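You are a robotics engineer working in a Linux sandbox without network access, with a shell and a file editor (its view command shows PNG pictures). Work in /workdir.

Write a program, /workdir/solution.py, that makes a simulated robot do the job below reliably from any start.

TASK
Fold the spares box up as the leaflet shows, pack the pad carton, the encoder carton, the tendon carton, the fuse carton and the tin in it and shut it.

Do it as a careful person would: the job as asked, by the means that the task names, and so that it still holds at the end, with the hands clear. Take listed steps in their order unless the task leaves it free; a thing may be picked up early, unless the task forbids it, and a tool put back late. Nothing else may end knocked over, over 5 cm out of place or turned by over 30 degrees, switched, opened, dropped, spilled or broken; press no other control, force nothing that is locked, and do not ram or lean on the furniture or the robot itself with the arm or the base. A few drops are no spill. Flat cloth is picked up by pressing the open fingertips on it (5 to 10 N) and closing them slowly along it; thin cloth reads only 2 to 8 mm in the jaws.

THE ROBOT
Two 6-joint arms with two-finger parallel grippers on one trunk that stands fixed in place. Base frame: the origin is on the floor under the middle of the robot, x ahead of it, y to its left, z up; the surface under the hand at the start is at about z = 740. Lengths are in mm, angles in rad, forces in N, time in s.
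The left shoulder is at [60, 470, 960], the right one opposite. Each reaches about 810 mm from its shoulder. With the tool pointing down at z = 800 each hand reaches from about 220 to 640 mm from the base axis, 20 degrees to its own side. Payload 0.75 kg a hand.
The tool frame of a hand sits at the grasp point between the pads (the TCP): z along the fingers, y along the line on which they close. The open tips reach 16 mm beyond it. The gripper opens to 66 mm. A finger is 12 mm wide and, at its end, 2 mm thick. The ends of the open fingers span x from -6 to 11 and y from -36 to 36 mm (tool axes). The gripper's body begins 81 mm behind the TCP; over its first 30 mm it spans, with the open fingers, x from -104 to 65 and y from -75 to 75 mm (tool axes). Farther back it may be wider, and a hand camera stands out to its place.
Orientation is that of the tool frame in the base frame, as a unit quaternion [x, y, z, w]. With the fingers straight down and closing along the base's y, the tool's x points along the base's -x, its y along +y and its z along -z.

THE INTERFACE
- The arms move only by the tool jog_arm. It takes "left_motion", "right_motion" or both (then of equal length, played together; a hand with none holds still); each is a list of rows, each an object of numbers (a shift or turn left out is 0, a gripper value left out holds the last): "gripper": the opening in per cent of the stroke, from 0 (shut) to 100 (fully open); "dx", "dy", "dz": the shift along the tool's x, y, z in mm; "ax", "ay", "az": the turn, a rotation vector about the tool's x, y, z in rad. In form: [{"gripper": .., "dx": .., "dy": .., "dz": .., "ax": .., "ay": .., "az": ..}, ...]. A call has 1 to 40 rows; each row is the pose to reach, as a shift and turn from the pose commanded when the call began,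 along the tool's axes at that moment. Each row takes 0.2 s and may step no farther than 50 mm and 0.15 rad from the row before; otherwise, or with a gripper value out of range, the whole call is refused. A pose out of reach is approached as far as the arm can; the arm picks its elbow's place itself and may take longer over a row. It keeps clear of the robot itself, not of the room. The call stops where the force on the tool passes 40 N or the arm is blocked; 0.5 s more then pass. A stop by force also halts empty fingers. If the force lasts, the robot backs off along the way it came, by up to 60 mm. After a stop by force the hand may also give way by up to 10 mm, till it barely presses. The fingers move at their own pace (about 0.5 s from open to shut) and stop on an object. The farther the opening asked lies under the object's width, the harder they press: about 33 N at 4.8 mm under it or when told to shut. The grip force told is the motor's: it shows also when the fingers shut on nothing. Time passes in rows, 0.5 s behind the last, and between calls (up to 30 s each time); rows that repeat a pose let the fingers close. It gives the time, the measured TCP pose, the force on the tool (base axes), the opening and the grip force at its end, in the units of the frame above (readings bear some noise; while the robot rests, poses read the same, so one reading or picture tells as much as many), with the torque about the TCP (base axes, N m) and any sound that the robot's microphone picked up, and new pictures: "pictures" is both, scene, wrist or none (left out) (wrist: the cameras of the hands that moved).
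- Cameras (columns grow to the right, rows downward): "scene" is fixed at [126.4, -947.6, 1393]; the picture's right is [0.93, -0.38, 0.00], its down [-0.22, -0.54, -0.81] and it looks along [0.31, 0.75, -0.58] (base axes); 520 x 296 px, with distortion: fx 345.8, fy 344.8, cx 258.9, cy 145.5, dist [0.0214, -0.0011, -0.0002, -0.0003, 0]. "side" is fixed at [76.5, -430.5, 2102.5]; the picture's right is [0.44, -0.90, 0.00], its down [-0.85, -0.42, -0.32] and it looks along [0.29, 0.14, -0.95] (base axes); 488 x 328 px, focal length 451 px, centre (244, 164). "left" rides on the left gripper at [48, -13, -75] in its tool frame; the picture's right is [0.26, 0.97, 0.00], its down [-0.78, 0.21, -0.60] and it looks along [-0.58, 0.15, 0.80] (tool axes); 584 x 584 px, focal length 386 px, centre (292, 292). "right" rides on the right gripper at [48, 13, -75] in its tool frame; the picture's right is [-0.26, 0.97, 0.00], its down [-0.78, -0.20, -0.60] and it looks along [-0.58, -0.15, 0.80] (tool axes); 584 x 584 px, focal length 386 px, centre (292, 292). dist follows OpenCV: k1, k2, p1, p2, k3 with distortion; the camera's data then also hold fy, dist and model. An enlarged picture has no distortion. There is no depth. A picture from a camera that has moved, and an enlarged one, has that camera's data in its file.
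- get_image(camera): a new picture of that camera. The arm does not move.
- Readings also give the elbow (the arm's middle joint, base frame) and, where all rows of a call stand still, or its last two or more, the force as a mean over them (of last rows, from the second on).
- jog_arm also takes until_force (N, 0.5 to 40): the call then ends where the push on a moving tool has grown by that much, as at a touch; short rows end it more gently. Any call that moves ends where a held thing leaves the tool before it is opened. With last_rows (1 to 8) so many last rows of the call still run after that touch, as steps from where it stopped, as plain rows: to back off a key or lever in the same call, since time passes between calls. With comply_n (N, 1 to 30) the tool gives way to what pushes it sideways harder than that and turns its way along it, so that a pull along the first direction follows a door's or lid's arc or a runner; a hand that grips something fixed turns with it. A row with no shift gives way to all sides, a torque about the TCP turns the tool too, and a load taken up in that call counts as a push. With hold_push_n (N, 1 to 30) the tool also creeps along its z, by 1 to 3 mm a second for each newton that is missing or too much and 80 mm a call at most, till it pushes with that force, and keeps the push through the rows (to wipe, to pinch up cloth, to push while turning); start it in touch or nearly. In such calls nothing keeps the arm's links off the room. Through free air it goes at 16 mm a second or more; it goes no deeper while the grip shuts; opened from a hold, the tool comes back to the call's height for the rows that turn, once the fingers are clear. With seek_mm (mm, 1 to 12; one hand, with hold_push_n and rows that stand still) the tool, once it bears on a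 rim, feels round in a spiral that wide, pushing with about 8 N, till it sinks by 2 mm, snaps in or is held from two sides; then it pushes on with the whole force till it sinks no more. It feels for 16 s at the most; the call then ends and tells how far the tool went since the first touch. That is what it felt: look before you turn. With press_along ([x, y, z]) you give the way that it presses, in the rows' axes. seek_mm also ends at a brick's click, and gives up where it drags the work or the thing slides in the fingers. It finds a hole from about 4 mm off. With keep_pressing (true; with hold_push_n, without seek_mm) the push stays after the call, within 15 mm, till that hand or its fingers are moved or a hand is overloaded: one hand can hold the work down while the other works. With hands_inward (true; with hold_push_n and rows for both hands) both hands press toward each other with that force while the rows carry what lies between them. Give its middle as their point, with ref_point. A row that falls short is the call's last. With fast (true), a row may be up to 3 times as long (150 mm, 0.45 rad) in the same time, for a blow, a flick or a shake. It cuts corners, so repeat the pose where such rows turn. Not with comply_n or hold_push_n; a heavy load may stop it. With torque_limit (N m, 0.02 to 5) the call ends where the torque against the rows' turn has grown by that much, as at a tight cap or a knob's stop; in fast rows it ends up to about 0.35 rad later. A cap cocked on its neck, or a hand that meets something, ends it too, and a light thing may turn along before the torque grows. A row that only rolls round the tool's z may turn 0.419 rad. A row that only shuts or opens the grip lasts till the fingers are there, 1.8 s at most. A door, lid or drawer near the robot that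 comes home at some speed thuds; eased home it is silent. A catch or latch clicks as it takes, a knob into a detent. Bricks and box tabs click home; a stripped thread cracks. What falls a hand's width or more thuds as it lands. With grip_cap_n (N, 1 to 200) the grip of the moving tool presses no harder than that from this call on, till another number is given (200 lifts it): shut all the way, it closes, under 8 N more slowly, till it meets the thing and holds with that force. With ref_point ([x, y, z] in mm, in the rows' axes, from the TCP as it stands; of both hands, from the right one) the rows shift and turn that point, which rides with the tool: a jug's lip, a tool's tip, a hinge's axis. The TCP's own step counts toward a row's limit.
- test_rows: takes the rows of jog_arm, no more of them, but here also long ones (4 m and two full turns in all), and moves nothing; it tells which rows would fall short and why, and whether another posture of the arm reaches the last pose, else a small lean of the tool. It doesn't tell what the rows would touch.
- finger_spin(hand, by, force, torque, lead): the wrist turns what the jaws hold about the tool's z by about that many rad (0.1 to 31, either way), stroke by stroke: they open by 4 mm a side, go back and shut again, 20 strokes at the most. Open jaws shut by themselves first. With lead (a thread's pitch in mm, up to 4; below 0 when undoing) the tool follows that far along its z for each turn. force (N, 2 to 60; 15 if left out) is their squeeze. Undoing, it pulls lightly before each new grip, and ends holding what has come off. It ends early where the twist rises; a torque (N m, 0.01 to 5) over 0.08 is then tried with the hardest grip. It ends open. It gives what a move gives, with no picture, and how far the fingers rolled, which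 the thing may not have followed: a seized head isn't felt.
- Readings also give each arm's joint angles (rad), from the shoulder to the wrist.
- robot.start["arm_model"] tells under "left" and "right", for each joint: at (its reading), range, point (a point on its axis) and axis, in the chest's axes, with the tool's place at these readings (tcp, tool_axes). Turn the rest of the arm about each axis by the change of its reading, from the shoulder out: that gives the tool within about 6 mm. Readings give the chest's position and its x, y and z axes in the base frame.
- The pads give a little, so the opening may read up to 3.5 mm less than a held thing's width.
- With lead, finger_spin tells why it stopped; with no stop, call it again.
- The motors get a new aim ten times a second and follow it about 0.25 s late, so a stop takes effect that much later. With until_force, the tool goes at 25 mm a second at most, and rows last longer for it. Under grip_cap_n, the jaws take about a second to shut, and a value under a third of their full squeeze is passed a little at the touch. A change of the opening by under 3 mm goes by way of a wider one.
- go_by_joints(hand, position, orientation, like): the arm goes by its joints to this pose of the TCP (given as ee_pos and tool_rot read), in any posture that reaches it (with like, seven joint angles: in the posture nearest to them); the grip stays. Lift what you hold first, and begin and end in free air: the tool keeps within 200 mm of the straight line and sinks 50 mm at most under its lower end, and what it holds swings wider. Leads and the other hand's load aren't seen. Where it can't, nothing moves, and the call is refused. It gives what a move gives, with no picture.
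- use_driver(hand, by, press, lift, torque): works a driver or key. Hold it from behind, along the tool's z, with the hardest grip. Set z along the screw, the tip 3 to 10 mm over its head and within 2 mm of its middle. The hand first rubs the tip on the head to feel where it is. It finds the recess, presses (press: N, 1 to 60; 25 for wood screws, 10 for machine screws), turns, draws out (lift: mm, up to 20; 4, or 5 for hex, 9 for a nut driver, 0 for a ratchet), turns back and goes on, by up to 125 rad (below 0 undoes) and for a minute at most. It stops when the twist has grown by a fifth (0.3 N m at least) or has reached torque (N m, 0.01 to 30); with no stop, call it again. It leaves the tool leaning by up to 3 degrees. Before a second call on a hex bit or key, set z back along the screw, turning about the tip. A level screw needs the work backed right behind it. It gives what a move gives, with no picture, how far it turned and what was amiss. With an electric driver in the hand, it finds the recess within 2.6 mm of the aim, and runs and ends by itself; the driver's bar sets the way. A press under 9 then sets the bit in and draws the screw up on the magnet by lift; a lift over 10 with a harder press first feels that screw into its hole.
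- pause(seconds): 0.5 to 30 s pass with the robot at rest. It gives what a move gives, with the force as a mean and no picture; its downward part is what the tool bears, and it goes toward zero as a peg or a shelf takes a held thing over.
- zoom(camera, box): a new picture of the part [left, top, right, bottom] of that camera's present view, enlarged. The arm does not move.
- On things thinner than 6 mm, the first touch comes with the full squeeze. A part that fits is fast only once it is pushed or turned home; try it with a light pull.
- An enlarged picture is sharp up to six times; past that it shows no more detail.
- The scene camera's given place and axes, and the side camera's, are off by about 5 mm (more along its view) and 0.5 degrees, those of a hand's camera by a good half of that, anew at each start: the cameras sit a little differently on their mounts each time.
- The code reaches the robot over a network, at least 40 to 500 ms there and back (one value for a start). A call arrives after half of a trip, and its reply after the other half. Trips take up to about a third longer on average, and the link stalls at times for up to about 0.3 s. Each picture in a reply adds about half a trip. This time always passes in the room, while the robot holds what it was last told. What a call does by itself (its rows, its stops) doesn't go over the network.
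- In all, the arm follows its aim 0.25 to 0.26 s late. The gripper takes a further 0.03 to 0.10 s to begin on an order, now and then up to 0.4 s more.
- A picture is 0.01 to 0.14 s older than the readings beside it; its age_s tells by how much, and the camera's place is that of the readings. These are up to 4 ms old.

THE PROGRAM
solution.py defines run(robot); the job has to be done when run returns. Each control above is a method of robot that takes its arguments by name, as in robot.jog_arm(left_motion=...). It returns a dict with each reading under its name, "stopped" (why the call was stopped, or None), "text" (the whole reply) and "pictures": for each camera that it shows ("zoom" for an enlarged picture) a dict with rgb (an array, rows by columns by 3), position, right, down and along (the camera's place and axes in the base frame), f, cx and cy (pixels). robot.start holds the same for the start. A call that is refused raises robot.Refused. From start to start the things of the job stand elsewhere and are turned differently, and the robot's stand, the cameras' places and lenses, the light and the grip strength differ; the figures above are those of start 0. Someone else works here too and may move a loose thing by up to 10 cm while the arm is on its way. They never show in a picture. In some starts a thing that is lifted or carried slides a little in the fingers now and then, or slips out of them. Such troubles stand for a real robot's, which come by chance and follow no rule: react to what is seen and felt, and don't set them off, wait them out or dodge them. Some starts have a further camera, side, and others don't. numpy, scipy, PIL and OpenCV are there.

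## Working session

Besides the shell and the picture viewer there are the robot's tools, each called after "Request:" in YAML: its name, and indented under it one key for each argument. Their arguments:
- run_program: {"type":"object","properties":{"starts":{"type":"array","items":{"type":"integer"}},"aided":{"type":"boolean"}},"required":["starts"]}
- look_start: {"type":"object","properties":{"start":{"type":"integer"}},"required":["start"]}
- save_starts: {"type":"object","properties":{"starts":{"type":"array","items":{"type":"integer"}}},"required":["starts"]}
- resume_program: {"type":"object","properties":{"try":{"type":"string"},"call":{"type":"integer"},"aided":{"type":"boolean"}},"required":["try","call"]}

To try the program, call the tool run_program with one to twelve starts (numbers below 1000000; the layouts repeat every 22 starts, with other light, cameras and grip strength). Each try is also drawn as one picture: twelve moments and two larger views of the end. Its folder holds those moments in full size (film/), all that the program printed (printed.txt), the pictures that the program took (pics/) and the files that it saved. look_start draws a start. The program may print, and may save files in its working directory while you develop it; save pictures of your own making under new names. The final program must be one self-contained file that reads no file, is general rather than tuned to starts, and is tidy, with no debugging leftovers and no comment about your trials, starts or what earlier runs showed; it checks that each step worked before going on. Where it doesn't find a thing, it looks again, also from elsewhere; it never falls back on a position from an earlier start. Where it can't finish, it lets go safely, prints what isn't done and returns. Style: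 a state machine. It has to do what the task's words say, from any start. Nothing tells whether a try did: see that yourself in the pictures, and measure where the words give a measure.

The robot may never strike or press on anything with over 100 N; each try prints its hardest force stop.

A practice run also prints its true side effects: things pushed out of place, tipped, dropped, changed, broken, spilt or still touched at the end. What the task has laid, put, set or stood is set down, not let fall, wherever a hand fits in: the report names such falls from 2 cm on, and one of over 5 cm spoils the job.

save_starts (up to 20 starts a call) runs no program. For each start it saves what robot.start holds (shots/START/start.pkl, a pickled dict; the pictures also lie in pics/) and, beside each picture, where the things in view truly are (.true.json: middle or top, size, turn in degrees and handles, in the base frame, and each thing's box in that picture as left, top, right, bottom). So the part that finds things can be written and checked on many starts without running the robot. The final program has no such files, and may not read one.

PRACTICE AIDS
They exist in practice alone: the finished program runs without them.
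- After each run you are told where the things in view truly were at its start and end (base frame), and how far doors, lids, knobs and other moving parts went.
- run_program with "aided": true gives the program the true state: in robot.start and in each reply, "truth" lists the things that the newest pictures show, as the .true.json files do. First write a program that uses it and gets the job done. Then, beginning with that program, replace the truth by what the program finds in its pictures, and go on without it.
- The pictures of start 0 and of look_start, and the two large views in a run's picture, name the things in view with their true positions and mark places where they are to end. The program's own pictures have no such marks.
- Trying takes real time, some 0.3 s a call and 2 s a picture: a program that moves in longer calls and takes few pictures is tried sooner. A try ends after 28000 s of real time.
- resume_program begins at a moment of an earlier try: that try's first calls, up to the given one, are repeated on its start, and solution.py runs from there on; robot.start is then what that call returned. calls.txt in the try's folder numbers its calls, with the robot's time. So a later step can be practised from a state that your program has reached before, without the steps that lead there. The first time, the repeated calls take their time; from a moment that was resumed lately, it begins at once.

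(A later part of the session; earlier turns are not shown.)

```bash
cd /workdir; sed -n 1,290p src/g_moves.py
```

```text
# ---------------------------------------------------------------- working the card

ROLLS = (0.0, np.pi)
HINGE = vec(-85.5, 52.3)        # (y, z) of the lid's crease when the back wall stands


class Stance:
    """How a hand stands across a crease of the blank: where along it, and which way round.

    Places are (y, z) in the crease's frame: outward from the crease, and up from the table.
    """

    def __init__(self, tracker, crease, arm, station, roll):
        self.tracker, self.crease, self.arm, self.station, self.roll = tracker, crease, arm, station, roll

    @property
    def frame(self):
        return self.tracker.box @ crease_frame(self.crease, self.station)

    def point(self, y, z):
        return carry(self.frame, (0, y, z))

    def way(self, y, z):
        return self.frame[:3, :3] @ (0, y, z)

    def pose(self, y, z, lean=0.0, offset=0.0):
        """The hand leaning inward by `lean`, its middle `offset` outward of (y, z) along the jaws' line."""
        hand = hand_pose((0, y, z), vec(0, sind(lean), -cosd(lean)), Y)
        return self.frame @ shifted(hand, hand[:3, 1] * offset) @ turn(Z, self.roll)

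    def holding(self, reach, **angles):
        """The hand shut on the panel, its tips `reach` from the crease, when the creases are at these angles."""
        _, point, way, _ = PANELS[self.crease]
        hand = hand_pose(point + way * reach + np.abs(HINGES[self.crease]) * self.station, -way, -Z)
        return folded(angles, self.tracker.box)[self.crease] @ hand @ turn(Z, self.roll)


def on_panel(name, reach, below=0.0, **angles):
    """(y, z) in the box frame of a point on the outer face of a panel on the box's middle line."""
    _, point, way, _ = PANELS[name]
    return carry(folded(angles)[name], point + way * reach - Z * (CARD / 2 + below))[1:]


def direction(degrees):
    return vec(cosd(degrees), sind(degrees))


def slope(way):
    return np.degrees(np.arctan2(way[1], way[0]))


class Folding(Rig):
    """The moves that fold the blank. Each tells the tracker what it should have brought about."""

    def easiest(self, plans):
        """Of (choice, arm, poses, extra cost), the choice whose poses come most easily and with most room."""
        obstacles = {arm: self.obstacles(arm, planning=True) for arm in (self.left, self.right)}
        best, least = None, np.inf
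        for choice, arm, poses, cost in plans:
            cost += arm.strain(poses)
            if cost < least:
                cost += cramp(min(gap(hand, BODY, obstacles[arm]) for hand in poses))
                best, least = (choice, cost) if cost < least else (best, least)
        if best is None:
            raise Trouble("no hand can reach the work")
        return best

    def stances(self, crease, arms=None):
        """The ways to stand across a crease, each with the cost of being off its middle."""
        middle, offs = {"side": (0, (18, 36, 52, 66)), "wing": (-235, (10, 20))}.get(crease[0], (0, ()))
        for arm in arms or (self.right, self.left):
            for off, roll in itertools.product([0] + [off * sign for off in offs for sign in (1, -1)], ROLLS):
                yield Stance(self.tracker, crease, arm, middle + off, roll), (off / 25) ** 2

    def stance(self, crease, plan, arms=None):
        """The stance in which the poses plan(stance) come most easily."""
        stance = self.easiest((each, each.arm, plan(each), cost) for each, cost in self.stances(crease, arms))
        self.make_way(stance.arm)
        return stance

    def expect(self, crease, top, spread=6.0):
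        """A crease that is held at an angle for some seconds springs back to a good half of it."""
        self.tracker.expect(crease, max(self.angle(crease), 0.57 * top), spread)

    # ---- holding the blank down

    def leaning(self, point, toward, lean, roll):
        """A hand at a point of the box frame, its body leaning `toward`, its jaws' line across that."""
        along = -Z * cosd(lean) - toward * sind(lean)
        return self.tracker.box @ hand_pose(vec(*point), along, np.cross(along, toward)) @ turn(Z, roll)

    def hold(self, arm, y, lean, force):
        """Pins the blank to the table with shut fingers, on its middle line."""
        def at(lift, roll):
            return self.leaning((0, y, CARD + 5 * sind(lean) + lift), Y * np.sign(y), lean, roll)

        roll = self.easiest((roll, arm, [at(85, roll), at(0, roll)], 0) for roll in ROLLS)
        self.make_way(arm)
        self.fly(arm, at(85, roll), 0)
        self.move(arm, [at(10, roll)], speed=90)
        self.settle(arm, 2.5)
        arm.busy = True
        self.follow(arm, [(at(lift, roll), 0, -Z * force * share)
                          for lift, share in ((6, 0), (3, 0), (1, 0), (0, 0.3), (0, 0.7), (0, 1))])

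    def unhold(self, arm):
        if arm.busy:
            here = arm.pose
            self.follow(arm, [(shifted(here, Z * lift), arm.opening, -Z * force) for lift, force in ((0, 3), (1, 0), (4, 0))])
            self.lift(arm, 80)
            arm.busy = False

    # ---- raising a panel

    def tip_up(self, creases, arms=None):
        """Pinches a nearly flat panel between a finger on its parent and one on the table, and tilts the hand.

        Of several panels that are alike, it takes the handiest.
        """
        width, angle = breadth(creases[0]), max(self.angle(creases[0]), 0)
        first, cap = (-3.2, 11) if angle < 4 else (0, 9)
        inset = min(20, 62 - width * cosd(angle) - 0.087 * width * sind(angle))
        span = min(STROKE, inset + width * cosd(angle) + 0.087 * width * sind(angle) + 4)
        stance, top = self.easiest(
            ((s, top), s.arm, [s.pose(20, 78), s.pose(22, 2, first), s.pose(-inset, 4, top, 28)], cost + (44 - top) / 2)
            for crease in creases for s, cost in self.stances(crease, arms) for top in range(44, 19, -3))
        arm, crease = stance.arm, stance.crease
        self.make_way(arm)

        def pinned(tilt, opening, lift=0.0, push=0.0, pull=0.0, told=None):
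            hand = stance.pose(-inset, CARD + lift + 2 * max(0, sind(tilt)), tilt, opening / 2)
            return hand, opening if told is None else told, stance.way(-pull, -push), stance.point(-inset, CARD)

        self.approach(arm, lambda: pinned(0, span, 75)[0], span)
        self.tracker.expect(crease, angle + 18, 12)
        self.move(arm, [pinned(first, span, 10)[0]])
        self.settle(arm)
        self.follow(arm, [pinned(first, span, lift, push) for lift, push in ((6, 0), (3, 0), (1.5, 0), (0.5, 3), (0.5, 6))])
        force = np.clip(6 + 29 - arm.force, 8, 14)
        self.follow(arm, [pinned(first, span - less, 0.5, force, told=span - 9) for less in (2, 4, 4)], grip_cap_n=cap)
        force = np.clip(force + 31 - arm.force, 8, 14)
        inset = arm.width / 2 - (np.linalg.inv(stance.frame) @ arm.pose)[1, 3]
        edges = (inset, 0) + width * direction(np.arange(150.0)).T
        height = max(0, width * sind(angle) - 2)
        spans = np.sqrt(np.maximum((edges ** 2).sum(axis=1) - height ** 2, 1))
        tilts = np.r_[first + np.cumsum([0.5, 0.5, 0.7, 1, 1.5, 2]), np.arange(first + 9, top, 3), [top] * 12]
        openings = np.interp(np.r_[0, tilts], slope(edges.T) - slope((spans, height)), spans)
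        openings = openings[1:] - openings[0] + arm.width
        told = min(openings[-1], np.sqrt(width ** 2 - height ** 2)) - 6
        steps = [pinned(tilt, opening, 0, force, 2.5, told) for tilt, opening in zip(tilts, openings)]
        self.follow(arm, steps[:8])
        self.follow(arm, steps[8:], grip_cap_n=7)
        held, wide = arm.width, min(STROKE, arm.width + (8 if angle < 20 else 25))
        self.follow(arm, [pinned(top, held, 0, force / 3, told=held + 4), pinned(top, held, 1, force / 6, told=held + 4),
                          pinned(top, held + 4, 3, 0), pinned(top, wide, 8, 0), pinned(0.8 * top, wide, 20, 0)])
        self.move(arm, [pinned(top / 2, STROKE, 55)[0], pinned(0, STROKE, 75)[0]], STROKE, grip_cap_n=200)
        self.tracker.loosen(5)
        return arm

    def clamp(self, stance):
        """Shuts the jaws on a partly raised panel, which stands up in them; gives the tips' reach from the crease."""
        arm, width = stance.arm, breadth(stance.crease)

        def beside(z):
            return stance.pose(max(width * cosd(self.angle(stance.crease)), 0) + 7, z, 0, -STROKE / 2)

        self.approach(arm, lambda: beside(80), STROKE)
        start = min(self.angle(stance.crease), 85)
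        depth = min(width * sind(start) - 2, 30)
        self.tracker.expect(stance.crease, max(start, 45), 20)
        self.move(arm, [beside(width * sind(start) - depth + 12)])
        self.settle(arm, 2.5)
        self.move(arm, [beside(width * sind(start) - depth + 2)], speed=30)
        steps = []
        for angle in np.r_[start, start, np.arange(start + 2, 50, 4), [a for a in (55, 62, 70, 80) if a > start], 90, 90, 90]:
            opening = max((depth * cosd(angle) + CARD) / sind(angle) - 0.087 * depth * (angle < 80), CARD)
            hand = stance.pose(width * cosd(angle) + CARD / 2, width * sind(angle) - depth + CARD, 0, -opening / 2)
            steps.append((hand, opening if angle < 80 else 0))
        self.follow(arm, steps, grip_cap_n=200)
        self.check_card(arm)
        return width - depth

    def check_card(self, arm):
        if arm.width > 5:
            self.grip(arm, 0)
        if not 0.7 < arm.width < 5.5:
            raise Trouble(f"the {arm.name} hand has not got the card")

    def let_go(self, arm, opening=55):
        self.grip(arm, opening)
        self.lift(arm, 62)
        self.tracker.loosen(8)

    def stand(self, crease, most):
        """Takes a partly raised panel in the jaws and folds it over, to `most` degrees if the arm can."""
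        def arc(stance, angles, reach=breadth(crease) - 16):
            return [stance.pose(reach * cosd(a), CARD / 2 + reach * sind(a), a - 90) for a in angles]

        stance, top = self.easiest(((s, top), s.arm, [s.pose(25, 80), s.pose(25, 4)] + arc(s, (90, top)), cost + (most - top) / 4)
                                   for s, cost in self.stances(crease) for top in range(most, 99, -10))
        self.make_way(stance.arm)
        reach = self.clamp(stance)
        self.move(stance.arm, arc(stance, np.linspace(90, top, 8), reach), spin=0.35, free=False)
        self.call("pause", seconds=3)
        self.move(stance.arm, arc(stance, np.linspace(top, 85, 8), reach), spin=0.5, free=False)
        self.let_go(stance.arm)
        self.tracker.expect(crease, 0.57 * top, 6)
        return stance.arm

    def overfold(self, crease, top):
        """Pins the parent with one finger and pushes the raised panel far over with the other."""
        width, start, reach, force = breadth(crease), self.angle(crease), 23, 6
        inset = min(width - 5, 60 - width * cosd(start))

        def tilt_for(angle):
            return slope((inset, -2) + reach * direction(angle) + CARD / 2 * direction(angle - 90))

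        def opening_for(angle, tilt):
            along, jaws, up = direction(angle), direction(tilt), direction(tilt + 90)
            root = (inset, -CARD / 2 - 2 * sind(tilt)) + CARD / 2 * direction(angle - 90)
            edge = root + width * along
            touch = root + along * (np.clip(-(root @ up) / (along @ up), 0, width) if along @ up > 0.05 else width)
            return max(edge @ jaws - 0.087 * max(0, edge @ up), touch @ jaws)

        def pinned(tilt, opening, lift=0.0, push=force, bear=0.0):
            hand = stance.pose(-inset, CARD + lift + 2 * sind(tilt), tilt, opening / 2)
            return hand, opening, -Z * (push + bear), stance.point(opening * cosd(tilt) * bear / (force + bear) - inset, CARD)

        first = max([0] + [tilt for tilt in np.arange(0, tilt_for(100)) if opening_for(start, tilt) < 60])
        angles = np.linspace(start, top, 14)
        tilts = [first + (tilt_for(angle) - first) * min(1, i / 9) for i, angle in enumerate(angles)]
        stance = self.stance(crease, lambda s: [s.pose(-inset, 82, first, 33)] + [s.pose(-inset, 3, t, 20) for t in tilts[::3]])
        arm = stance.arm
        self.approach(arm, lambda: pinned(first, STROKE, 80)[0], STROKE)
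        self.expect(crease, top)
        self.move(arm, [pinned(first, STROKE, 55)[0], pinned(first, STROKE, 10)[0]], speed=70)
        self.settle(arm, 2.5)
        landing = [pinned(first, STROKE, lift, force * share) for lift, share in ((6, 0), (3, 0), (1, 0), (0, 0.5), (0, 1))]
        there = [pinned(tilt, opening_for(a, tilt), bear=max(0, -5 * cosd(a))) for a, tilt in zip(angles, tilts)]
        back = [pinned(tilt, opening_for(a, tilt) + 1) for a, tilt in zip(angles[::-2], tilts[::-2])]
        self.follow(arm, landing + [pinned(first, 62.5)] + there + there[-1:] * 15)
        self.follow(arm, back + landing[::-1])
        self.move(arm, [pinned(first, STROKE, 80)[0]])
        self.tracker.loosen(10)
        return arm

    def slide(self, place):
        """Draws the blank toward a place, by one of its raised sides."""
        def drawn(hand, share):
            return blend(hand, on_table(place) @ np.linalg.inv(self.tracker.box) @ hand, share)

        stance, share = self.easiest(
            ((s, share), s.arm, [s.pose(20, 80)] + [drawn(s.pose(0, 22), k * share) for k in (0, 0.5, 1)], cost + 12 * (1 - share))
            for side in SIDES if self.angle(side) > 40 for s, cost in self.stances(side) for share in (1, 0.6, 0.3))
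        arm, angle = stance.arm, self.angle(stance.crease)
        self.make_way(arm)
        self.clamp(stance)
        hand = arm.aimed
        box = drawn(hand, share) @ np.linalg.inv(hand) @ self.tracker.box
        self.tracker.loosen(apart(box, self.tracker.box)[0] / 2)
        self.move(arm, [drawn(hand, share)], speed=70, spin=0.25, free=False)
        self.settle(arm, 3)
        self.tracker.reset(Tracker.PLACE, (*box[:2, 3], np.arctan2(box[1, 0], box[0, 0])), (8, 8, 0.05))
        self.let_go(arm)
        self.tracker.expect(stance.crease, max(angle, 50), 4)
        return arm

    # ---- the ears and the front wall

    def fold_ear(self, arm, ear):
        """Takes an ear from above and turns it far in, round its upright crease."""
        _, side, end = ear
        top, start = 150, max(self.angle(ear), 0)

        def at(angle, z, out, pitch, roll):
            hand = hand_pose(((81.4 + out) * side, 127.2 * end, z), vec(0, end * sind(pitch), -cosd(pitch)), X)
            hinge = turn(Z, np.radians(angle) * side * end, vec(81.4 * side, 83.2 * end, 0))
            return self.tracker.box @ hinge @ hand @ turn(Z, roll)

        way = self.easiest((way, arm, [at(start, 85, 0, *way)] + [at(a, 32, 0, *way) for a in np.linspace(start, top, 5)],
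                            abs(way[0] - 5) / 8) for way in itertools.product((5, -5, 12, -12, 20, -20), ROLLS))
        splay = 42 * cosd(self.angle(("side", side))) * cosd(start)
        self.approach(arm, lambda: at(start, 85, splay, *way), 45)
        self.tracker.expect(ear, max(start, 45), 30)
        self.move(arm, [at(start, 32, splay, *way)], speed=70)
        self.follow(arm, [(at(start, 32, splay * share, *way), opening)
                          for share, opening in ((1, 30), (0.7, 15), (0.3, 0), (0, 0), (0, 0))])
        self.check_card(arm)
        self.move(arm, [at(a, 32.5, 0, *way) for a in np.linspace(start, top, 15)], speed=50, free=False)
        self.call("pause", seconds=3)
```

```bash
cd /workdir; sed -n 290,540p src/g_moves.py
```

```text
        self.call("pause", seconds=3)
        self.move(arm, [at(a, 32, 0, *way) for a in np.linspace(top, 90, 5)], speed=50, free=False)
        self.let_go(arm, 25)
        self.tracker.expect(ear, 0.565 * top, 5)
        self.tracker.expect(("side", side), self.angle(("side", side)), 2)

    def lift_front(self):
        """Takes the tipped-up inner wall in the jaws, creases it, and draws the front wall upright by it."""
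        arm, width, lean = self.left, breadth("inner"), 25
        stance = self.stance("inner", lambda s: [s.pose(50, 78, -lean), s.pose(40, 2, -lean), s.holding(34, inner=80),
                                                 s.holding(34, front=45, inner=40), s.holding(34, front=86, inner=5)], [arm])

        def depth():
            return min(24, (width * sind(self.angle("inner")) + 0.25) / cosd(lean))

        def opening_for(angle):
            return deep * np.tan(np.radians(90 - lean - angle)) + CARD * sind(lean + angle)

        def under(angle, opening, out=0.0, lift=0.0):
            tip = (out, lift + CARD / 2) + width * direction(angle) - deep * direction(90 - lean) + CARD / 2 * direction(-lean)
            return stance.pose(*tip, -lean, -opening / 2)

        start, deep = min(self.angle("inner"), 60), depth()
        self.approach(arm, lambda: under(start, 40, 14, 75), 50)
        start, deep = min(self.angle("inner"), 60), depth()
        wide, out = min(STROKE, opening_for(start) + 20), deep * sind(lean) + 6
        self.tracker.expect("inner", 33, 15)
        self.move(arm, [under(start, wide, out, 14)], wide)
        self.settle(arm, 2.5)
        self.move(arm, [under(start, wide, out, 3), under(start, wide, 2, 2)], speed=30)
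        openings = np.linspace(wide, opening_for(start), 4)[1:]
        self.follow(arm, [(under(start, opening, 0, -0.5), opening) for opening in openings]
                    + [(under(start, openings[-1], 0, -0.5), 0)] * 2, grip_cap_n=10)
        self.follow(arm, [(under(a, opening_for(a)), 0) for a in np.r_[np.linspace(start, 90 - lean, 10)[1:], [90 - lean] * 3]],
                    grip_cap_n=200)
        self.check_card(arm)
        self.tracker.expect("front", 40, 12)
        self.move(arm, [stance.holding(width - deep, inner=a) for a in (72, 80)], spin=0.4, free=False)
        self.move(arm, [stance.holding(width - deep, front=86 * k, inner=80 - 75 * k)
                        for k in (0.05, 0.1, 0.2, 0.3, 0.45, 0.6, 0.8, 1)], speed=30, spin=0.3, free=False)
        self.call("pause", seconds=2)
        self.grip(arm, 40)
        self.move(arm, [shifted(arm.aimed, stance.way(35, 35))])
        self.tracker.loosen(4)

    def roll_front(self):
        """Rolls the inner wall over and down between the left jaws; the right hand presses its tabs home."""
        arm, most = self.left, 46

        def straddle(stance, front, curl):
            rim = np.interp(front + curl, [225, 270], [8, 75])
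            reach = np.interp(curl, [50, 100], [32, 37])
            inner = on_panel("inner", reach, front=front, rim=rim, inner=curl - rim) - (86.6, 0)
            outer = vec(CARD / 2 + 23 * cosd(front) / sind(max(front, 10)), 24)
            lean = np.clip(-slope(outer - inner), 0, most)
            opening = min(STROKE, (outer - inner) @ direction(-lean) if lean < most else (inner - outer)[1] / sind(most))
            return stance.pose(*inner, -lean, opening / 2), opening

        def squeeze(stance, z, opening, pitch, lean=0.0):
            aside = turn(stance.way(1, 0), np.radians(pitch), stance.point(0, z))
            return aside @ stance.pose(CARD / 2, z, -lean, -opening / 2)

        def now():
            return self.angle("front"), self.angle("rim") + self.angle("inner")

        def outside(stance, distance):
            hand = straddle(stance, now()[0] - 14, now()[1] - 10)[0]
            return shifted(hand, (Z - hand[:3, 2]) * distance)

        stances = [Stance(self.tracker, "front", arm, station, 0) for station in (20, 12, 4)]
        stance, pitch = self.easiest(((s, pitch), arm, [outside(s, 28), straddle(s, 86, 130)[0], squeeze(s, 9, 10, pitch)],
                                      (20 - s.station) / 4 + (20 - pitch) / 2) for s in stances for pitch in (20, 16, 12))
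        self.approach(arm, lambda: outside(stance, 28), STROKE)
        front, curl = now()
        self.move(arm, [outside(stance, 0)], speed=70)
        for crease, angle, spread in (("front", 60, 20), ("rim", 25, 20), ("inner", 65, 25)):
            self.tracker.expect(crease, angle, spread)
        curl = np.clip(curl, 42, 100)
        self.follow(arm, [straddle(stance, angle, curl) for angle in np.linspace(front - 8, 80, 9)])
        force = self.steer(arm, [straddle(stance, np.interp(c, [40, 70, 115, 130], [80, 83, 84, 87]), c)
                                 for c in np.r_[np.arange(curl + 4, 110, 6), np.arange(110, 131, 4)]], 7)
        arm.busy = True
        self.unhold(self.right)
        self.rest(self.right)
        self.steer(arm, [straddle(stance, 89, c) for c in np.linspace(134, 150, 4)], 6, force * (0.3, 0.3, 1))
        self.follow(arm, [(squeeze(stance, z, opening, pitch * share), opening, -Z * 2) for z, opening, share in (
            (20, 29, 0.15), (17, 26, 0.3), (14, 24, 0.5), (12, 22, 0.7), (11, 18, 0.85), (10, 14, 1))])
        self.follow(arm, [(squeeze(stance, 9, 10, pitch), 7, -Z * 2)] * 5, grip_cap_n=20)
        self.grip(arm, 7, grip_cap_n=5)
        self.press_rim()
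        self.follow(arm, [(squeeze(stance, 14 + 8 * k, 16 + 50 * k, pitch * (1 - k), 8 * k), 16 + 50 * k)
                          for k in (0, 0.2, 0.4, 0.6, 0.8, 1, 1)], grip_cap_n=200)
        self.move(arm, [shifted(arm.aimed, stance.way(*way)) for way in ((3, 25), (30, 90))], speed=80)
        arm.busy = False
        self.tracker.loosen(8)

    def press_rim(self):
        arm, clicks = self.right, self.clicks

        def at(y, z, x, lean, roll):
            return self.leaning((x - max(z - 72, 0) / 2, y, z), -X, lean, roll)

        way = self.easiest((way, arm, [at(81, z, *way) for z in (107, 54, 30)], (25 - way[1]) / 8 + abs(way[0] + 55) / 20)
                           for way in itertools.product((-66, -55, -45, -35), (25, 21, 17, 13), (-np.pi / 2, np.pi / 2)))
        self.fly(arm, at(81, 107, *way), 0)
        for y in (81, 78, 84, 75):
            self.move(arm, [at(y, 68, *way)], speed=60)
            self.settle(arm)
            self.follow(arm, [(at(y, z, *way), 0) for z in (62, 59, 57)])
            for force in (6, 11, 15):
                if self.clicks < clicks + 2 and arm.pose[2, 3] > TABLE + 49:
                    self.follow(arm, [(at(y, 54, *way), 0, -Z * force)] * 4)
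            self.follow(arm, [(at(y, z, *way), 0) for z in (56, 60, 66)])
            if self.clicks >= clicks + 2:
                break
        self.move(arm, [at(81, 110, *way)])
        self.rest(arm)
        if self.clicks >= clicks + 2:
            for crease, angle in (("front", 89.5), ("rim", 78), ("inner", 102)):
                self.tracker.expect(crease, angle, 2)
            for name in SIDES:
                self.tracker.expect(name, 88.7, 1)
                self.tracker.expect(("ear", name[1], 1), 89.6, 1)

    # ---- the lid

    def elevation(self):
        """The angle at which the lid's far crease stands over the table, seen from the back wall's foot."""
        y, z = on_panel("lid", breadth("lid"), -CARD / 2, back=self.angle("back"), lid=self.angle("lid"))
        return slope((-86.7 - y, z - CARD / 2))

    def raise_back(self):
        """Creases the back wall by swinging the lid up on its flap; it sags again when let go."""
        left, right = self.left, self.right
        wall = self.stance("front", lambda s: [s.pose(-3.4, 90), s.pose(-3.4, 33)], [left])
        self.approach(left, lambda: wall.pose(-3.4, 90), 36)
        self.move(left, [wall.pose(-3.4, 35)])
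        self.grip(left, 0)
        left.busy = True
        low, bend = self.elevation(), np.clip(self.angle("flap") + 5, 60, 75)
        up = [(back, bend - 0.3 * back) for back in np.linspace(low, 70, 8)]
        flap = self.stance("flap", lambda s: [s.holding(22, back=b, flap=f) for b, f in up[::3] + up[-1:]], [right])

        def before(distance):
            return flap.holding(22 + distance, back=low, flap=bend)

        self.approach(right, lambda: before(55), 30)
        self.tracker.expect("back", 22, 10)
        self.move(right, [before(0)], speed=70)
        self.grip(right, 0)
        self.check_card(right)
        self.move(right, [flap.holding(22, back=b, flap=f) for b, f in up], speed=70, free=False)
        self.call("pause", seconds=2)
        self.move(right, [flap.holding(22, back=b, flap=f) for b, f in ((55, 52), (40, 58), (26, 60))], speed=70, free=False)
        self.grip(right, 50)
        self.move(right, [flap.holding(75, back=26, flap=60)])
        self.let_go(left, 36)
        left.busy = False
        self.tracker.expect("lid", 2, 3)
        self.tracker.expect("flap", 60, 4)

    def lift_lid(self):
        """Shovels the lid up and well over with the right hand, while the left keeps the box from sliding away."""
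        left, right = self.left, self.right
        wall = self.stance("front", lambda s: [s.pose(25, 80, -40), s.pose(4, 40, -40)], [left])
        self.approach(left, lambda: wall.pose(25, 80, -40), 0)
        self.move(left, [wall.pose(15, 42, -40), wall.pose(4, 40, -40)], speed=50)
        left.busy = True

        def upper_finger(stance, point, lean, opening=STROKE):
            return stance.pose(-86.7 - point[0], point[1], -lean, opening / 2), opening

        def under(stance, back, below=0.0):
            lean = np.interp(back, [15, 40], [42, 50])
            end = on_panel("lid", breadth("lid"), back=back)
            point = end + 20 * direction(lean - 90) - (11 + below) * direction(lean)
            return upper_finger(stance, point, lean, np.interp(back, [35, 70], [0, STROKE]))

        def behind(stance, lid, reach=55, below=0.0, back=90):
            return upper_finger(stance, on_panel("lid", reach, below, back=back, lid=lid), np.interp(lid, [30, 57], [50, 41]))[0]

        stance = self.stance("back", lambda s: [under(s, back)[0] for back in (self.elevation(), 55, 86)] + [behind(s, 57)], [right])
        self.approach(right, lambda: shifted(under(stance, self.elevation(), 12)[0], stance.way(35, 50)), 0)
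        start = self.elevation()
        self.move(right, [under(stance, start, 12)[0]])
        self.tracker.expect("back", 50, 25)
        self.tracker.expect("lid", 20, 20)
        right.busy = True
        self.follow(right, [under(stance, back) for back in np.linspace(start, 86, 24)])
        self.move(right, [behind(stance, 0, 120, 4, 88), behind(stance, 0, 53, 2)], speed=60, free=False)
        self.move(right, [behind(stance, lid) for lid in (8, 16, 24, 32, 40, 46, 52, 57)], speed=30, free=False)
        self.move(left, [wall.pose(45, 60, -40), wall.pose(55, 150, -40)])
        left.busy = False
        self.tracker.expect("back", 90, 1.5)
        self.tracker.expect("lid", 54, 5)
        self.tracker.loosen(6)

    def tuck_flap(self):
        """Pushes the flap toward the lid's hinge with shut fingers, and leads it down behind the front wall."""
        arm, lean, reach = self.left, -42, 19

        def touching(stance, lid, flap, off=0.0):
            y, z = on_panel("flap", reach, off + 1.5, back=90, lid=lid, flap=flap)
            return stance.pose(y - 86.6, z, lean)

        def pushing(lid, flap, force):
            point = on_panel("flap", reach, back=90, lid=lid, flap=flap)
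            return touching(stance, lid, flap), 0, stance.way(*unit(HINGE - point)) * force

        def now():
            return self.angle("back") + self.angle("lid") - 90, self.angle("flap")

        stance = self.stance("front", lambda s: [touching(s, *now(), 35), touching(s, 62, 120), touching(s, 80, 120)], [arm])
        self.approach(arm, lambda: touching(stance, *now(), 35), 0)
        lid, flap = now()
        self.tracker.expect("lid", 75, 12)
        self.tracker.expect("flap", 85, 15)
        self.move(arm, [touching(stance, lid, flap, 10)], speed=60)
        self.settle(arm)
        self.move(arm, [touching(stance, lid, flap), touching(stance, lid + 5, flap + 3)], speed=25, free=False)
        self.follow(arm, [pushing(lid + 6, a, np.interp(a, [flap, 110], [0.5, 3])) for a in np.linspace(flap + 6, 120, 14)])
        self.follow(arm, [pushing(a, 120, 3) for a in np.linspace(lid + 7, 80, 12)])
        self.move(arm, [shifted(arm.pose, stance.way(25, 6))], speed=25, free=False)
        self.move(arm, [stance.pose(35, 130, lean)])
        self.tracker.loosen(5)

    def press_lid(self):
        arm = self.left
        stance = self.stance("front", lambda s: [s.pose(-37, 115, -10), s.pose(-37, 53, -10)], [arm])
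        self.fly(arm, stance.pose(-37, 115, -10), 0)
        self.move(arm, [stance.pose(-37, 58, -10)], speed=40, free=False)
        self.follow(arm, [(stance.pose(-37, 53.5, -10), 0, -Z * force) for force in (0, 1) + (2,) * 16])
        arm.busy = True
        self.tracker.expect("back", 88, 2)
        self.tracker.expect("lid", 92, 4)
        self.tracker.expect("flap", 90, 1)
        if self.right.busy:
            self.move(self.right, [shifted(self.right.aimed, stance.way(-d, d)) for d in (40, 95)])
            self.right.busy = False
        self.unhold(arm)
        self.tracker.loosen(6)
```

```bash
cd /workdir; cat src/h_carry.py src/i_job.py
```

```text
# ---------------------------------------------------------------- carrying the cartons and the tin

LEANS = (0, 10, -10, 20, -20, 28, -28, 36, -36, 43, -43, 49, -49)


class Grasp:
    """A hand on an item: turned by `spin` from across its width, and leaning round its jaws' line."""

    def __init__(self, arm, item, spin, lean):
        self.arm, self.item, self.spin = arm, item, np.radians(spin)
        self.width = item.size[0 if spin % 180 else 1]
        self.wide = min(STROKE, self.width + 22)
        self.hand = on_table((0, 0, self.spin), 11.5 - TABLE) @ hand_pose((0, 0, 0), -Z, Y) @ turn(Y, np.radians(lean)) @ pose(6 * Z)
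        self.cost = abs(lean) / 15

    def at(self, place, height):
        return on_table(place, height) @ self.hand

    def descent(self, place):
        return [self.at(place, height) for height in (0, 35, 70)]


class Carrying(Folding):
    """Finds the loose things, sets them aside, and lays them in the box."""

    def in_box(self, item):
        """The item's outline in the box frame."""
        return carry(np.linalg.inv(self.tracker.box), item.points())

    def lay(self, item, place):
        item.place = place
        item.base = CARD * self.table.footprint([self.tracker.box])[self.table.cells(place)] * (np.abs(self.in_box(item)[:, 1]).max() < 200)

    def spot(self, item, views):
        """Looks for an item all over the table; tells whether the views show it."""
        def allowed(places):
            fresh = [np.linalg.norm(places - place[:2], axis=-1) > 30 for place in item.refuted]
            return np.all([self.table.holds(places, 5)] + fresh, axis=0)

        place, quality = item.find(views, (480, -40), 400, 4, allowed)
        if quality > 0.4:
            self.lay(item, place)
        return quality > 0.4

    def look(self, arm):
        """Also notices things that someone has moved."""
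        view = super().look(arm)
        for item in self.items:
            if item.place is not None and not item.packed and item.share(view, item.colour(view), item.place) < 0.2:
                place, quality = item.find([view], item.place[:2], 110, 5, lambda places: self.table.holds(places, 5))
                if quality > 0.75:
                    self.lay(item, place)
                elif item.share(view, view.bare, item.place) > 0.9:
                    item.place = None
        return view

    def search(self, item):
        """Looks for an item from the scene's camera, then from more and more places of both hands."""
        item.place = None
        views = [self.view()]
        for arm in (self.left, self.right) * 3:
            self.make_way(arm)
            for centre in self.random.permutation([(330, 180), (560, 180), (450, -60)] if arm is self.left else [(500, -120), (450, -380)]):
                for q in self.viewpoints(arm, [vec(*centre, TABLE)], 12, (330, 430))[:1]:
                    self.fly(arm, arm.fk(q), margin=40)
                    views.append(self.view(arm))
                    if self.spot(item, views[-1:]):
                        return
            if self.spot(item, views):
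                return
        raise Trouble(f"the {item.name} is nowhere to be seen")

    def sight(self, arm, item):
        """Corrects an item's place by a picture from where the hand is; tells by how far it was off."""
        view, guess = self.view(arm), item.place
        place, _ = item.find([view], guess[:2], 110, 3)
        place, quality = item.find([view], place[:2], 8, 1.2)
        if quality < 0.5:
            item.refuted.append(guess)
            item.place = None
            raise Trouble(f"the {item.name} is not where it was")
        item.refuted = []
        place[2] = guess[2] + (0 if item.round else wrap(2 * (place[2] - guess[2])) / 2)
        self.lay(item, place)
        return np.abs((place - guess) * (1, 1, 60)).max()

    def grasps(self, item):
        """The ways in which an item can be picked up where it lies, with their costs, the easiest first."""
        spins = range(0, 360, 15) if item.round else (0, 180) if item.size[0] > 56 else (0, 90, 180, 270)
        found = []
        for arm in (self.left, self.right):
            obstacles = self.obstacles(arm, item, planning=True)
            for spin, lean in itertools.product(spins, LEANS):
                grasp = Grasp(arm, item, spin, lean)
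                poses = grasp.descent(item.place)
                cost = arm.strain(poses) + grasp.cost + 2 * (grasp.width > 52)
                if cost < 30:
                    room = min(gap(hand, hand_blocks(grasp.wide), obstacles) for hand in poses[::2])
                    found += [(cost + cramp(room, 12), grasp)] * int(room > 1)
        return sorted(found, key=lambda entry: entry[0])

    def packing(self, item, box):
        """The easiest way (cost, grasp, place) to lay an item in its slot with the jaws across the box, if any."""
        plans, heading = [], np.arctan2(box[1, 0], box[0, 0])
        for cost, grasp in self.grasps(item):
            for jaws in (np.pi / 2, -np.pi / 2):
                yaw = jaws - grasp.spin
                if item.round or abs(np.sin(yaw - item.slot[2])) < 0.1:
                    place = vec(*carry(box, (*item.slot[:2], 0))[:2], heading + yaw)
                    plans.append((cost + grasp.arm.strain(grasp.descent(place)), grasp, place))
        return sorted((plan for plan in plans if plan[0] < 30), key=lambda plan: plan[0])[:12]

    def pack_plan(self, item):
        plans = []
        for cost, grasp, place in self.packing(item, self.tracker.box):
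            obstacles = self.obstacles(grasp.arm, item, planning=True)
            room = min(gap(grasp.at(place, height), hand_blocks(grasp.width + 6), obstacles) for height in (CARD, 30))
            plans += [(cost + cramp(room, 8), grasp, place)] * int(room > -4)
        return min(plans, key=lambda plan: plan[0], default=None)

    def park_plan(self, item, zone):
        """The easiest way (cost, grasp, place) to set an item outside the zone, where it can be packed from."""
        table, here = self.table, item.place
        others = table.paint([each.points() for each in self.items if each is not item and each.place is not None])
        room = table.room(zone | cv2.dilate(others, kernel(7)))
        spots = table.GRID[::3, ::3][room[::3, ::3] >= item.size[1] / 2 + 5][:, :2]
        grasps, plans = self.grasps(item), []
        for arm in (self.left, self.right):
            far = np.linalg.norm(spots - arm.shoulder[:2], axis=1)
            toll = (np.maximum(np.abs(far - 440) - 70, 0) / 45) ** 2 + np.linalg.norm(spots - here[:2], axis=1) / 250
            toll += np.maximum(item.radius + 12 - room[table.cells(spots)], 0) / 12
            chosen = []
            for i in np.argsort(toll):
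                if len(chosen) < 8 and all(np.linalg.norm(spots[i] - spots[k]) > 35 for k in chosen):
                    chosen.append(i)
            for cost, grasp in [entry for entry in grasps if entry[1].arm is arm][:5]:
                for i, twist in itertools.product(chosen, np.radians(np.arange(-180, 180, 20))):
                    place = vec(*spots[i], here[2] + twist)
                    edge = room[table.cells(item.points(place))].min()
                    if edge >= 5:
                        total = cost + toll[i] + abs(twist) / 2 + arm.strain([grasp.at(place, 0)]) + cramp(edge)
                        plans += [(total, grasp, place)] * int(total < 60)
        best, station = None, on_table(self.station("lid"))
        for cost, grasp, place in sorted(plans, key=lambda plan: plan[0])[:120]:
            if best is None or cost < best[0] - 2:
                obstacles = self.obstacles(grasp.arm, item, planning=True)
                cost += grasp.arm.strain(grasp.descent(place)) / 10
                cost += cramp(min(gap(grasp.at(place, h), hand_blocks(grasp.wide), obstacles) for h in (0, 45)), 12)
                item.place = place
                onward = self.packing(item, station)
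                item.place = here
                cost += onward[0][0] / 4 if onward else 25
                best = (cost, grasp, place) if cost < (best[0] if best else np.inf) else best
        return best

    def transfer(self, grasp, place, into_box):
        """Picks an item up and sets it down at the place, unless a close look shows that it has moved."""
        arm, item = grasp.arm, grasp.item
        self.make_way(arm)
        self.fly(arm, grasp.at(item.place, item.base + 65), grasp.wide)
        if self.sight(arm, item) > 14:
            return
        self.move(arm, [grasp.at(item.place, item.base + 28)])
        self.settle(arm)
        if self.sight(arm, item) > 8:
            self.lift(arm, 40)
            return
        self.move(arm, [grasp.at(item.place, item.base)], speed=60)
        self.grip(arm, 0, grip_cap_n=200)
        self.check_load(grasp)
        arm.load = carry(np.linalg.inv(grasp.hand), np.vstack([item.top, item.top * (1, 1, 0)]))
        self.move(arm, [grasp.at(item.place, 32)], speed=80)
        item.place, base = None, CARD * into_box
        self.fly(arm, grasp.at(place, 68 if into_box else 32), margin=11)
        self.check_load(grasp)
        self.settle(arm, 2)
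        self.move(arm, [grasp.at(place, 26 if into_box else 10)], speed=70)
        self.settle(arm)
        self.move(arm, [grasp.at(place, base + 0.5)], speed=30)
        self.check_load(grasp)
        arm.load, item.place, item.base, item.packed = None, place, base, into_box
        self.grip(arm, min(STROKE, arm.width + (8 if into_box else 18)))
        self.lift(arm, 70)

    @staticmethod
    def check_load(grasp):
        if not -7 < grasp.arm.width - grasp.width < 8:
            grasp.arm.load = None
            raise Trouble(f"the {grasp.item.name} is not in the jaws")
# ---------------------------------------------------------------- the job

class GiveUp(Exception):
    """A step has failed too often."""


class Job(Carrying):
    """The state machine. Each state checks whether its step is done and, if not, works on it; it gives the next state."""

    STEPS = {
        "get_ready": "finding the blank and the things", "fold_sides": "the side walls", "fold_ears": "the ears",
        "fold_front": "the front wall", "fold_lid_flaps": "the lid's wings and flap", "fold_back": "the back wall",
        "pack": "the packing", "shut": "shutting the lid",
    }

    def __init__(self, robot):
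        super().__init__(robot)
        self.state = "get_ready"
        self.tries = collections.Counter()

    def run(self):
        lost = False
        try:
            while self.state:
                try:
                    if lost:
                        self.recover()
                    lost = False
                    self.state = getattr(self, self.state)()
                except Trouble as trouble:
                    print(f"Trouble with {self.STEPS[self.state]}: {trouble}.")
                    self.attempt(self.state, 10)
                    lost = True
            print("The box is folded, packed and shut.")
        except GiveUp:
            steps = list(self.STEPS.values())[list(self.STEPS).index(self.state):]
            print("Not done: " + "; ".join(steps) + ".")
        try:
            self.withdraw()
        except Trouble as trouble:
            print(f"The hands could not be drawn clear: {trouble}.")

    def attempt(self, step, limit):
        self.tries[step] += 1
        if self.tries[step] > limit:
            raise GiveUp

    def withdraw(self):
        """Sets down what a hand carries, lets go of the card, and takes both hands up and away."""
        for arm in (self.left, self.right):
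            if arm.told is None:
                self.anchor(arm)
            if arm.load is not None:
                height = carry(arm.pose, arm.load)[:, 2].min() - TABLE
                with contextlib.suppress(Trouble):
                    self.move(arm, [shifted(arm.pose, -Z * height)], speed=30, free=False, until_force=12)
                arm.load = None
            if clearance(arm.pose, hand_blocks(arm.width), self.obstacles(arm)) < 30:
                here = arm.pose
                self.follow(arm, [(here, min(STROKE, arm.width + 35 * (arm.width > 0.7)))] * 3, grip_cap_n=200)
                for way in (Z * 40 - here[:3, 2] * 85, -here[:3, 2] * 80, Z * 50):
                    if arm.ik(shifted(here, way)) is not None:
                        self.move(arm, [shifted(here, way)], speed=70)
                        break
            arm.busy = False
        for arm in (self.left, self.right):
            self.rest(arm, margin=40)

    def recover(self):
        self.withdraw()
        if self.state != "get_ready":
            self.survey()

    # ---- where the box is worked on

    def station(self, work):
        """The place at which the arms reach all they need to, and the fingers find the table beside the blank."""
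        least, front = {"near side": (385, 152), "tray": (360, 100), "lid": (374, 142)}[work]
        return vec(max(least, self.table.front + front), min(-42, self.table.end - 228), 0)

    def misplaced(self, station):
        off = self.tracker.place - station
        return not (-12 < off[0] < 20 and -22 < off[1] < 16 and abs(off[2]) < 0.16)

    def zone(self, station):
        """The cells that the blank and the fingers beside it need, here, at the stations and on the way."""
        boxes = [blend(self.tracker.box, on_table(station), share) for share in np.linspace(0, 1, 9)]
        stations = [on_table(self.station(work)) for work in ("tray", "lid")]
        apron = [carry(box, [(-30, 190, 0), (30, 190, 0), (20, 228, 0), (-20, 228, 0)]) for box in stations]
        return self.table.footprint(boxes + stations) | self.table.paint(apron)

    def find_items(self):
        for item in self.items:
            if item.place is None:
                self.attempt(("search", item.name), 6)
                self.release()
                self.search(item)

    def clear_table(self, station):
        """Sets aside one thing that is in the way; tells whether there was one."""
        self.find_items()
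        zone = self.zone(station)
        near = cv2.dilate(zone, kernel(5))
        blocking = [item for item in self.items if not item.packed and near[self.table.cells(item.points())].any()]
        for item in sorted(blocking, key=lambda item: (self.grasps(item) + [(np.inf,)])[0][0]):
            for margin in (13, 9):
                plan = self.park_plan(item, cv2.dilate(zone, kernel(margin)))
                if plan:
                    self.attempt(("park", item.name), 8)
                    self.release()
                    self.transfer(*plan[1:], False)
                    return True
        return False

    def bring(self, station):
        """Does one move toward having the box at the station; tells whether one was needed."""
        if self.clear_table(station):
            return True
        if not self.misplaced(station) or self.tries[self.state, "slide"] > 3:
            return False
        self.tries[self.state, "slide"] += 1
        self.release()
        self.inspect(self.slide(station))
        return True

    def release(self):
        for arm in (self.left, self.right):
            self.unhold(arm)

    def crease(self, name, least, stand, overfold=None):
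        """Does one move toward a panel resting at `least` degrees; tells whether one was needed."""
        angle = self.angle(name)
        if angle >= least - 2.5 * self.tries[name, "over"]:
            return False
        self.attempt(name, 10)
        if angle < 30:
            arm = self.tip_up([name])
        elif angle < 57 or not overfold:
            arm = self.stand(name, stand)
        else:
            arm = self.overfold(name, overfold)
            self.tries[name, "over"] += 1
        self.inspect(arm)
        return True

    # ---- the states

    def get_ready(self):
        views = self.calibrate()
        for item in self.items:
            self.spot(item, views)
        return "fold_sides"

    def fold_sides(self):
        station = self.station("near side" if self.angle(("side", -1)) < 40 else "tray")
        if max(map(self.angle, SIDES)) < 40:
            if self.clear_table(station):
                return self.state
            if max(map(self.angle, SIDES)) > 5:
                self.crease(max(SIDES, key=self.angle), 40, 135)
            else:
                self.attempt("first side", 6)
                self.inspect(self.tip_up(SIDES))
            return self.state
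        if self.bring(station) or any(self.crease(side, 81, 135, 148) for side in SIDES):
            return self.state
        return "fold_ears"

    def fold_ears(self):
        ears = [ear for ear in EARS if self.angle(ear) < 78 - 4 * self.tries[ear]]
        if not ears:
            self.unhold(self.right)
            return "fold_front"
        if self.bring(self.station("tray")):
            return self.state
        arm, helper = (self.left, self.right) if ears[0][2] > 0 else (self.right, self.left)
        self.unhold(arm)
        if not helper.busy:
            self.hold(helper, -122 * ears[0][2], 20, 7)
        self.attempt(ears[0], 4)
        self.fold_ear(arm, ears[0])
        self.inspect(arm)
        return self.state

    def fold_front(self):
        if self.angle("front") > 85 and self.angle("rim") + self.angle("inner") > 168:
            return "fold_lid_flaps"
        if self.bring(self.station("tray")):
            return self.state
        if self.angle("front") < 20 and self.angle("inner") < 17:
            self.attempt("inner", 6)
            self.tip_up(["inner"], [self.left])
        else:
            self.attempt("front", 7)
            if not self.right.busy:
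                self.hold(self.right, -38, 16, 8)
            if self.angle("front") < 20:
                self.lift_front()
            else:
                self.roll_front()
        self.inspect(self.left)
        return self.state

    def fold_lid_flaps(self):
        if (self.bring(self.station("lid")) or any(self.crease(wing, 87, 120, 162) for wing in WINGS)
                or self.crease("flap", 50, 105)):
            return self.state
        return "fold_back"

    def fold_back(self):
        if self.elevation() > 14:
            return "pack"
        if not self.bring(self.station("lid")):
            self.attempt("back", 4)
            self.raise_back()
            self.inspect(self.right)
        return self.state

    def pack(self):
        waiting = [item for item in self.items if not item.packed]
        if not waiting:
            return "shut" if self.check_contents() else self.state
        self.find_items()
        zone = cv2.dilate(self.zone(self.tracker.place), kernel(7))
        for into_box, item in itertools.product((True, False), waiting):
            plan = self.pack_plan(item) if into_box else self.park_plan(item, zone)
            if plan:
                self.attempt(("pack", item.name), 8)
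                self.transfer(*plan[1:], into_box)
                return self.state
        raise Trouble("no hand can take " + " or ".join("the " + item.name for item in waiting))

    def check_contents(self):
        """Looks into the box; tells whether all the things lie in it."""
        arm = self.left
        self.make_way(arm)
        self.tracker.loosen(6)
        steep = [q for q in self.viewpoints(arm, [self.tracker.box[:3, 3]], 60, (230, 300))
                 if np.linalg.norm((arm.fk(q) @ self.cameras[arm.name].mount - self.tracker.box)[:2, 3]) < 75]
        self.vantage(arm, steep, 0.2)
        view = self.look(arm)
        for item in self.items:
            item.place, quality = item.find([view], self.tracker.place[:2], 70, 2)
            if quality < 0.4:
                item.place, item.packed = None, False
        return all(item.packed for item in self.items)

    def shut(self):
        lid = self.angle("back") + self.angle("lid")
        if lid > 173 - 2 * self.tries["press"] and not self.right.busy:
            return None
        if lid > 164:
            self.attempt("press", 4)
            self.press_lid()
        elif self.right.busy:
            self.attempt("tuck", 6)
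            self.tuck_flap()
        elif self.elevation() < 12:
            return "fold_back"
        else:
            self.attempt("lift", 4)
            self.lift_lid()
        self.inspect(self.left)
        return self.state


def run(robot):
    Job(robot).run()
```

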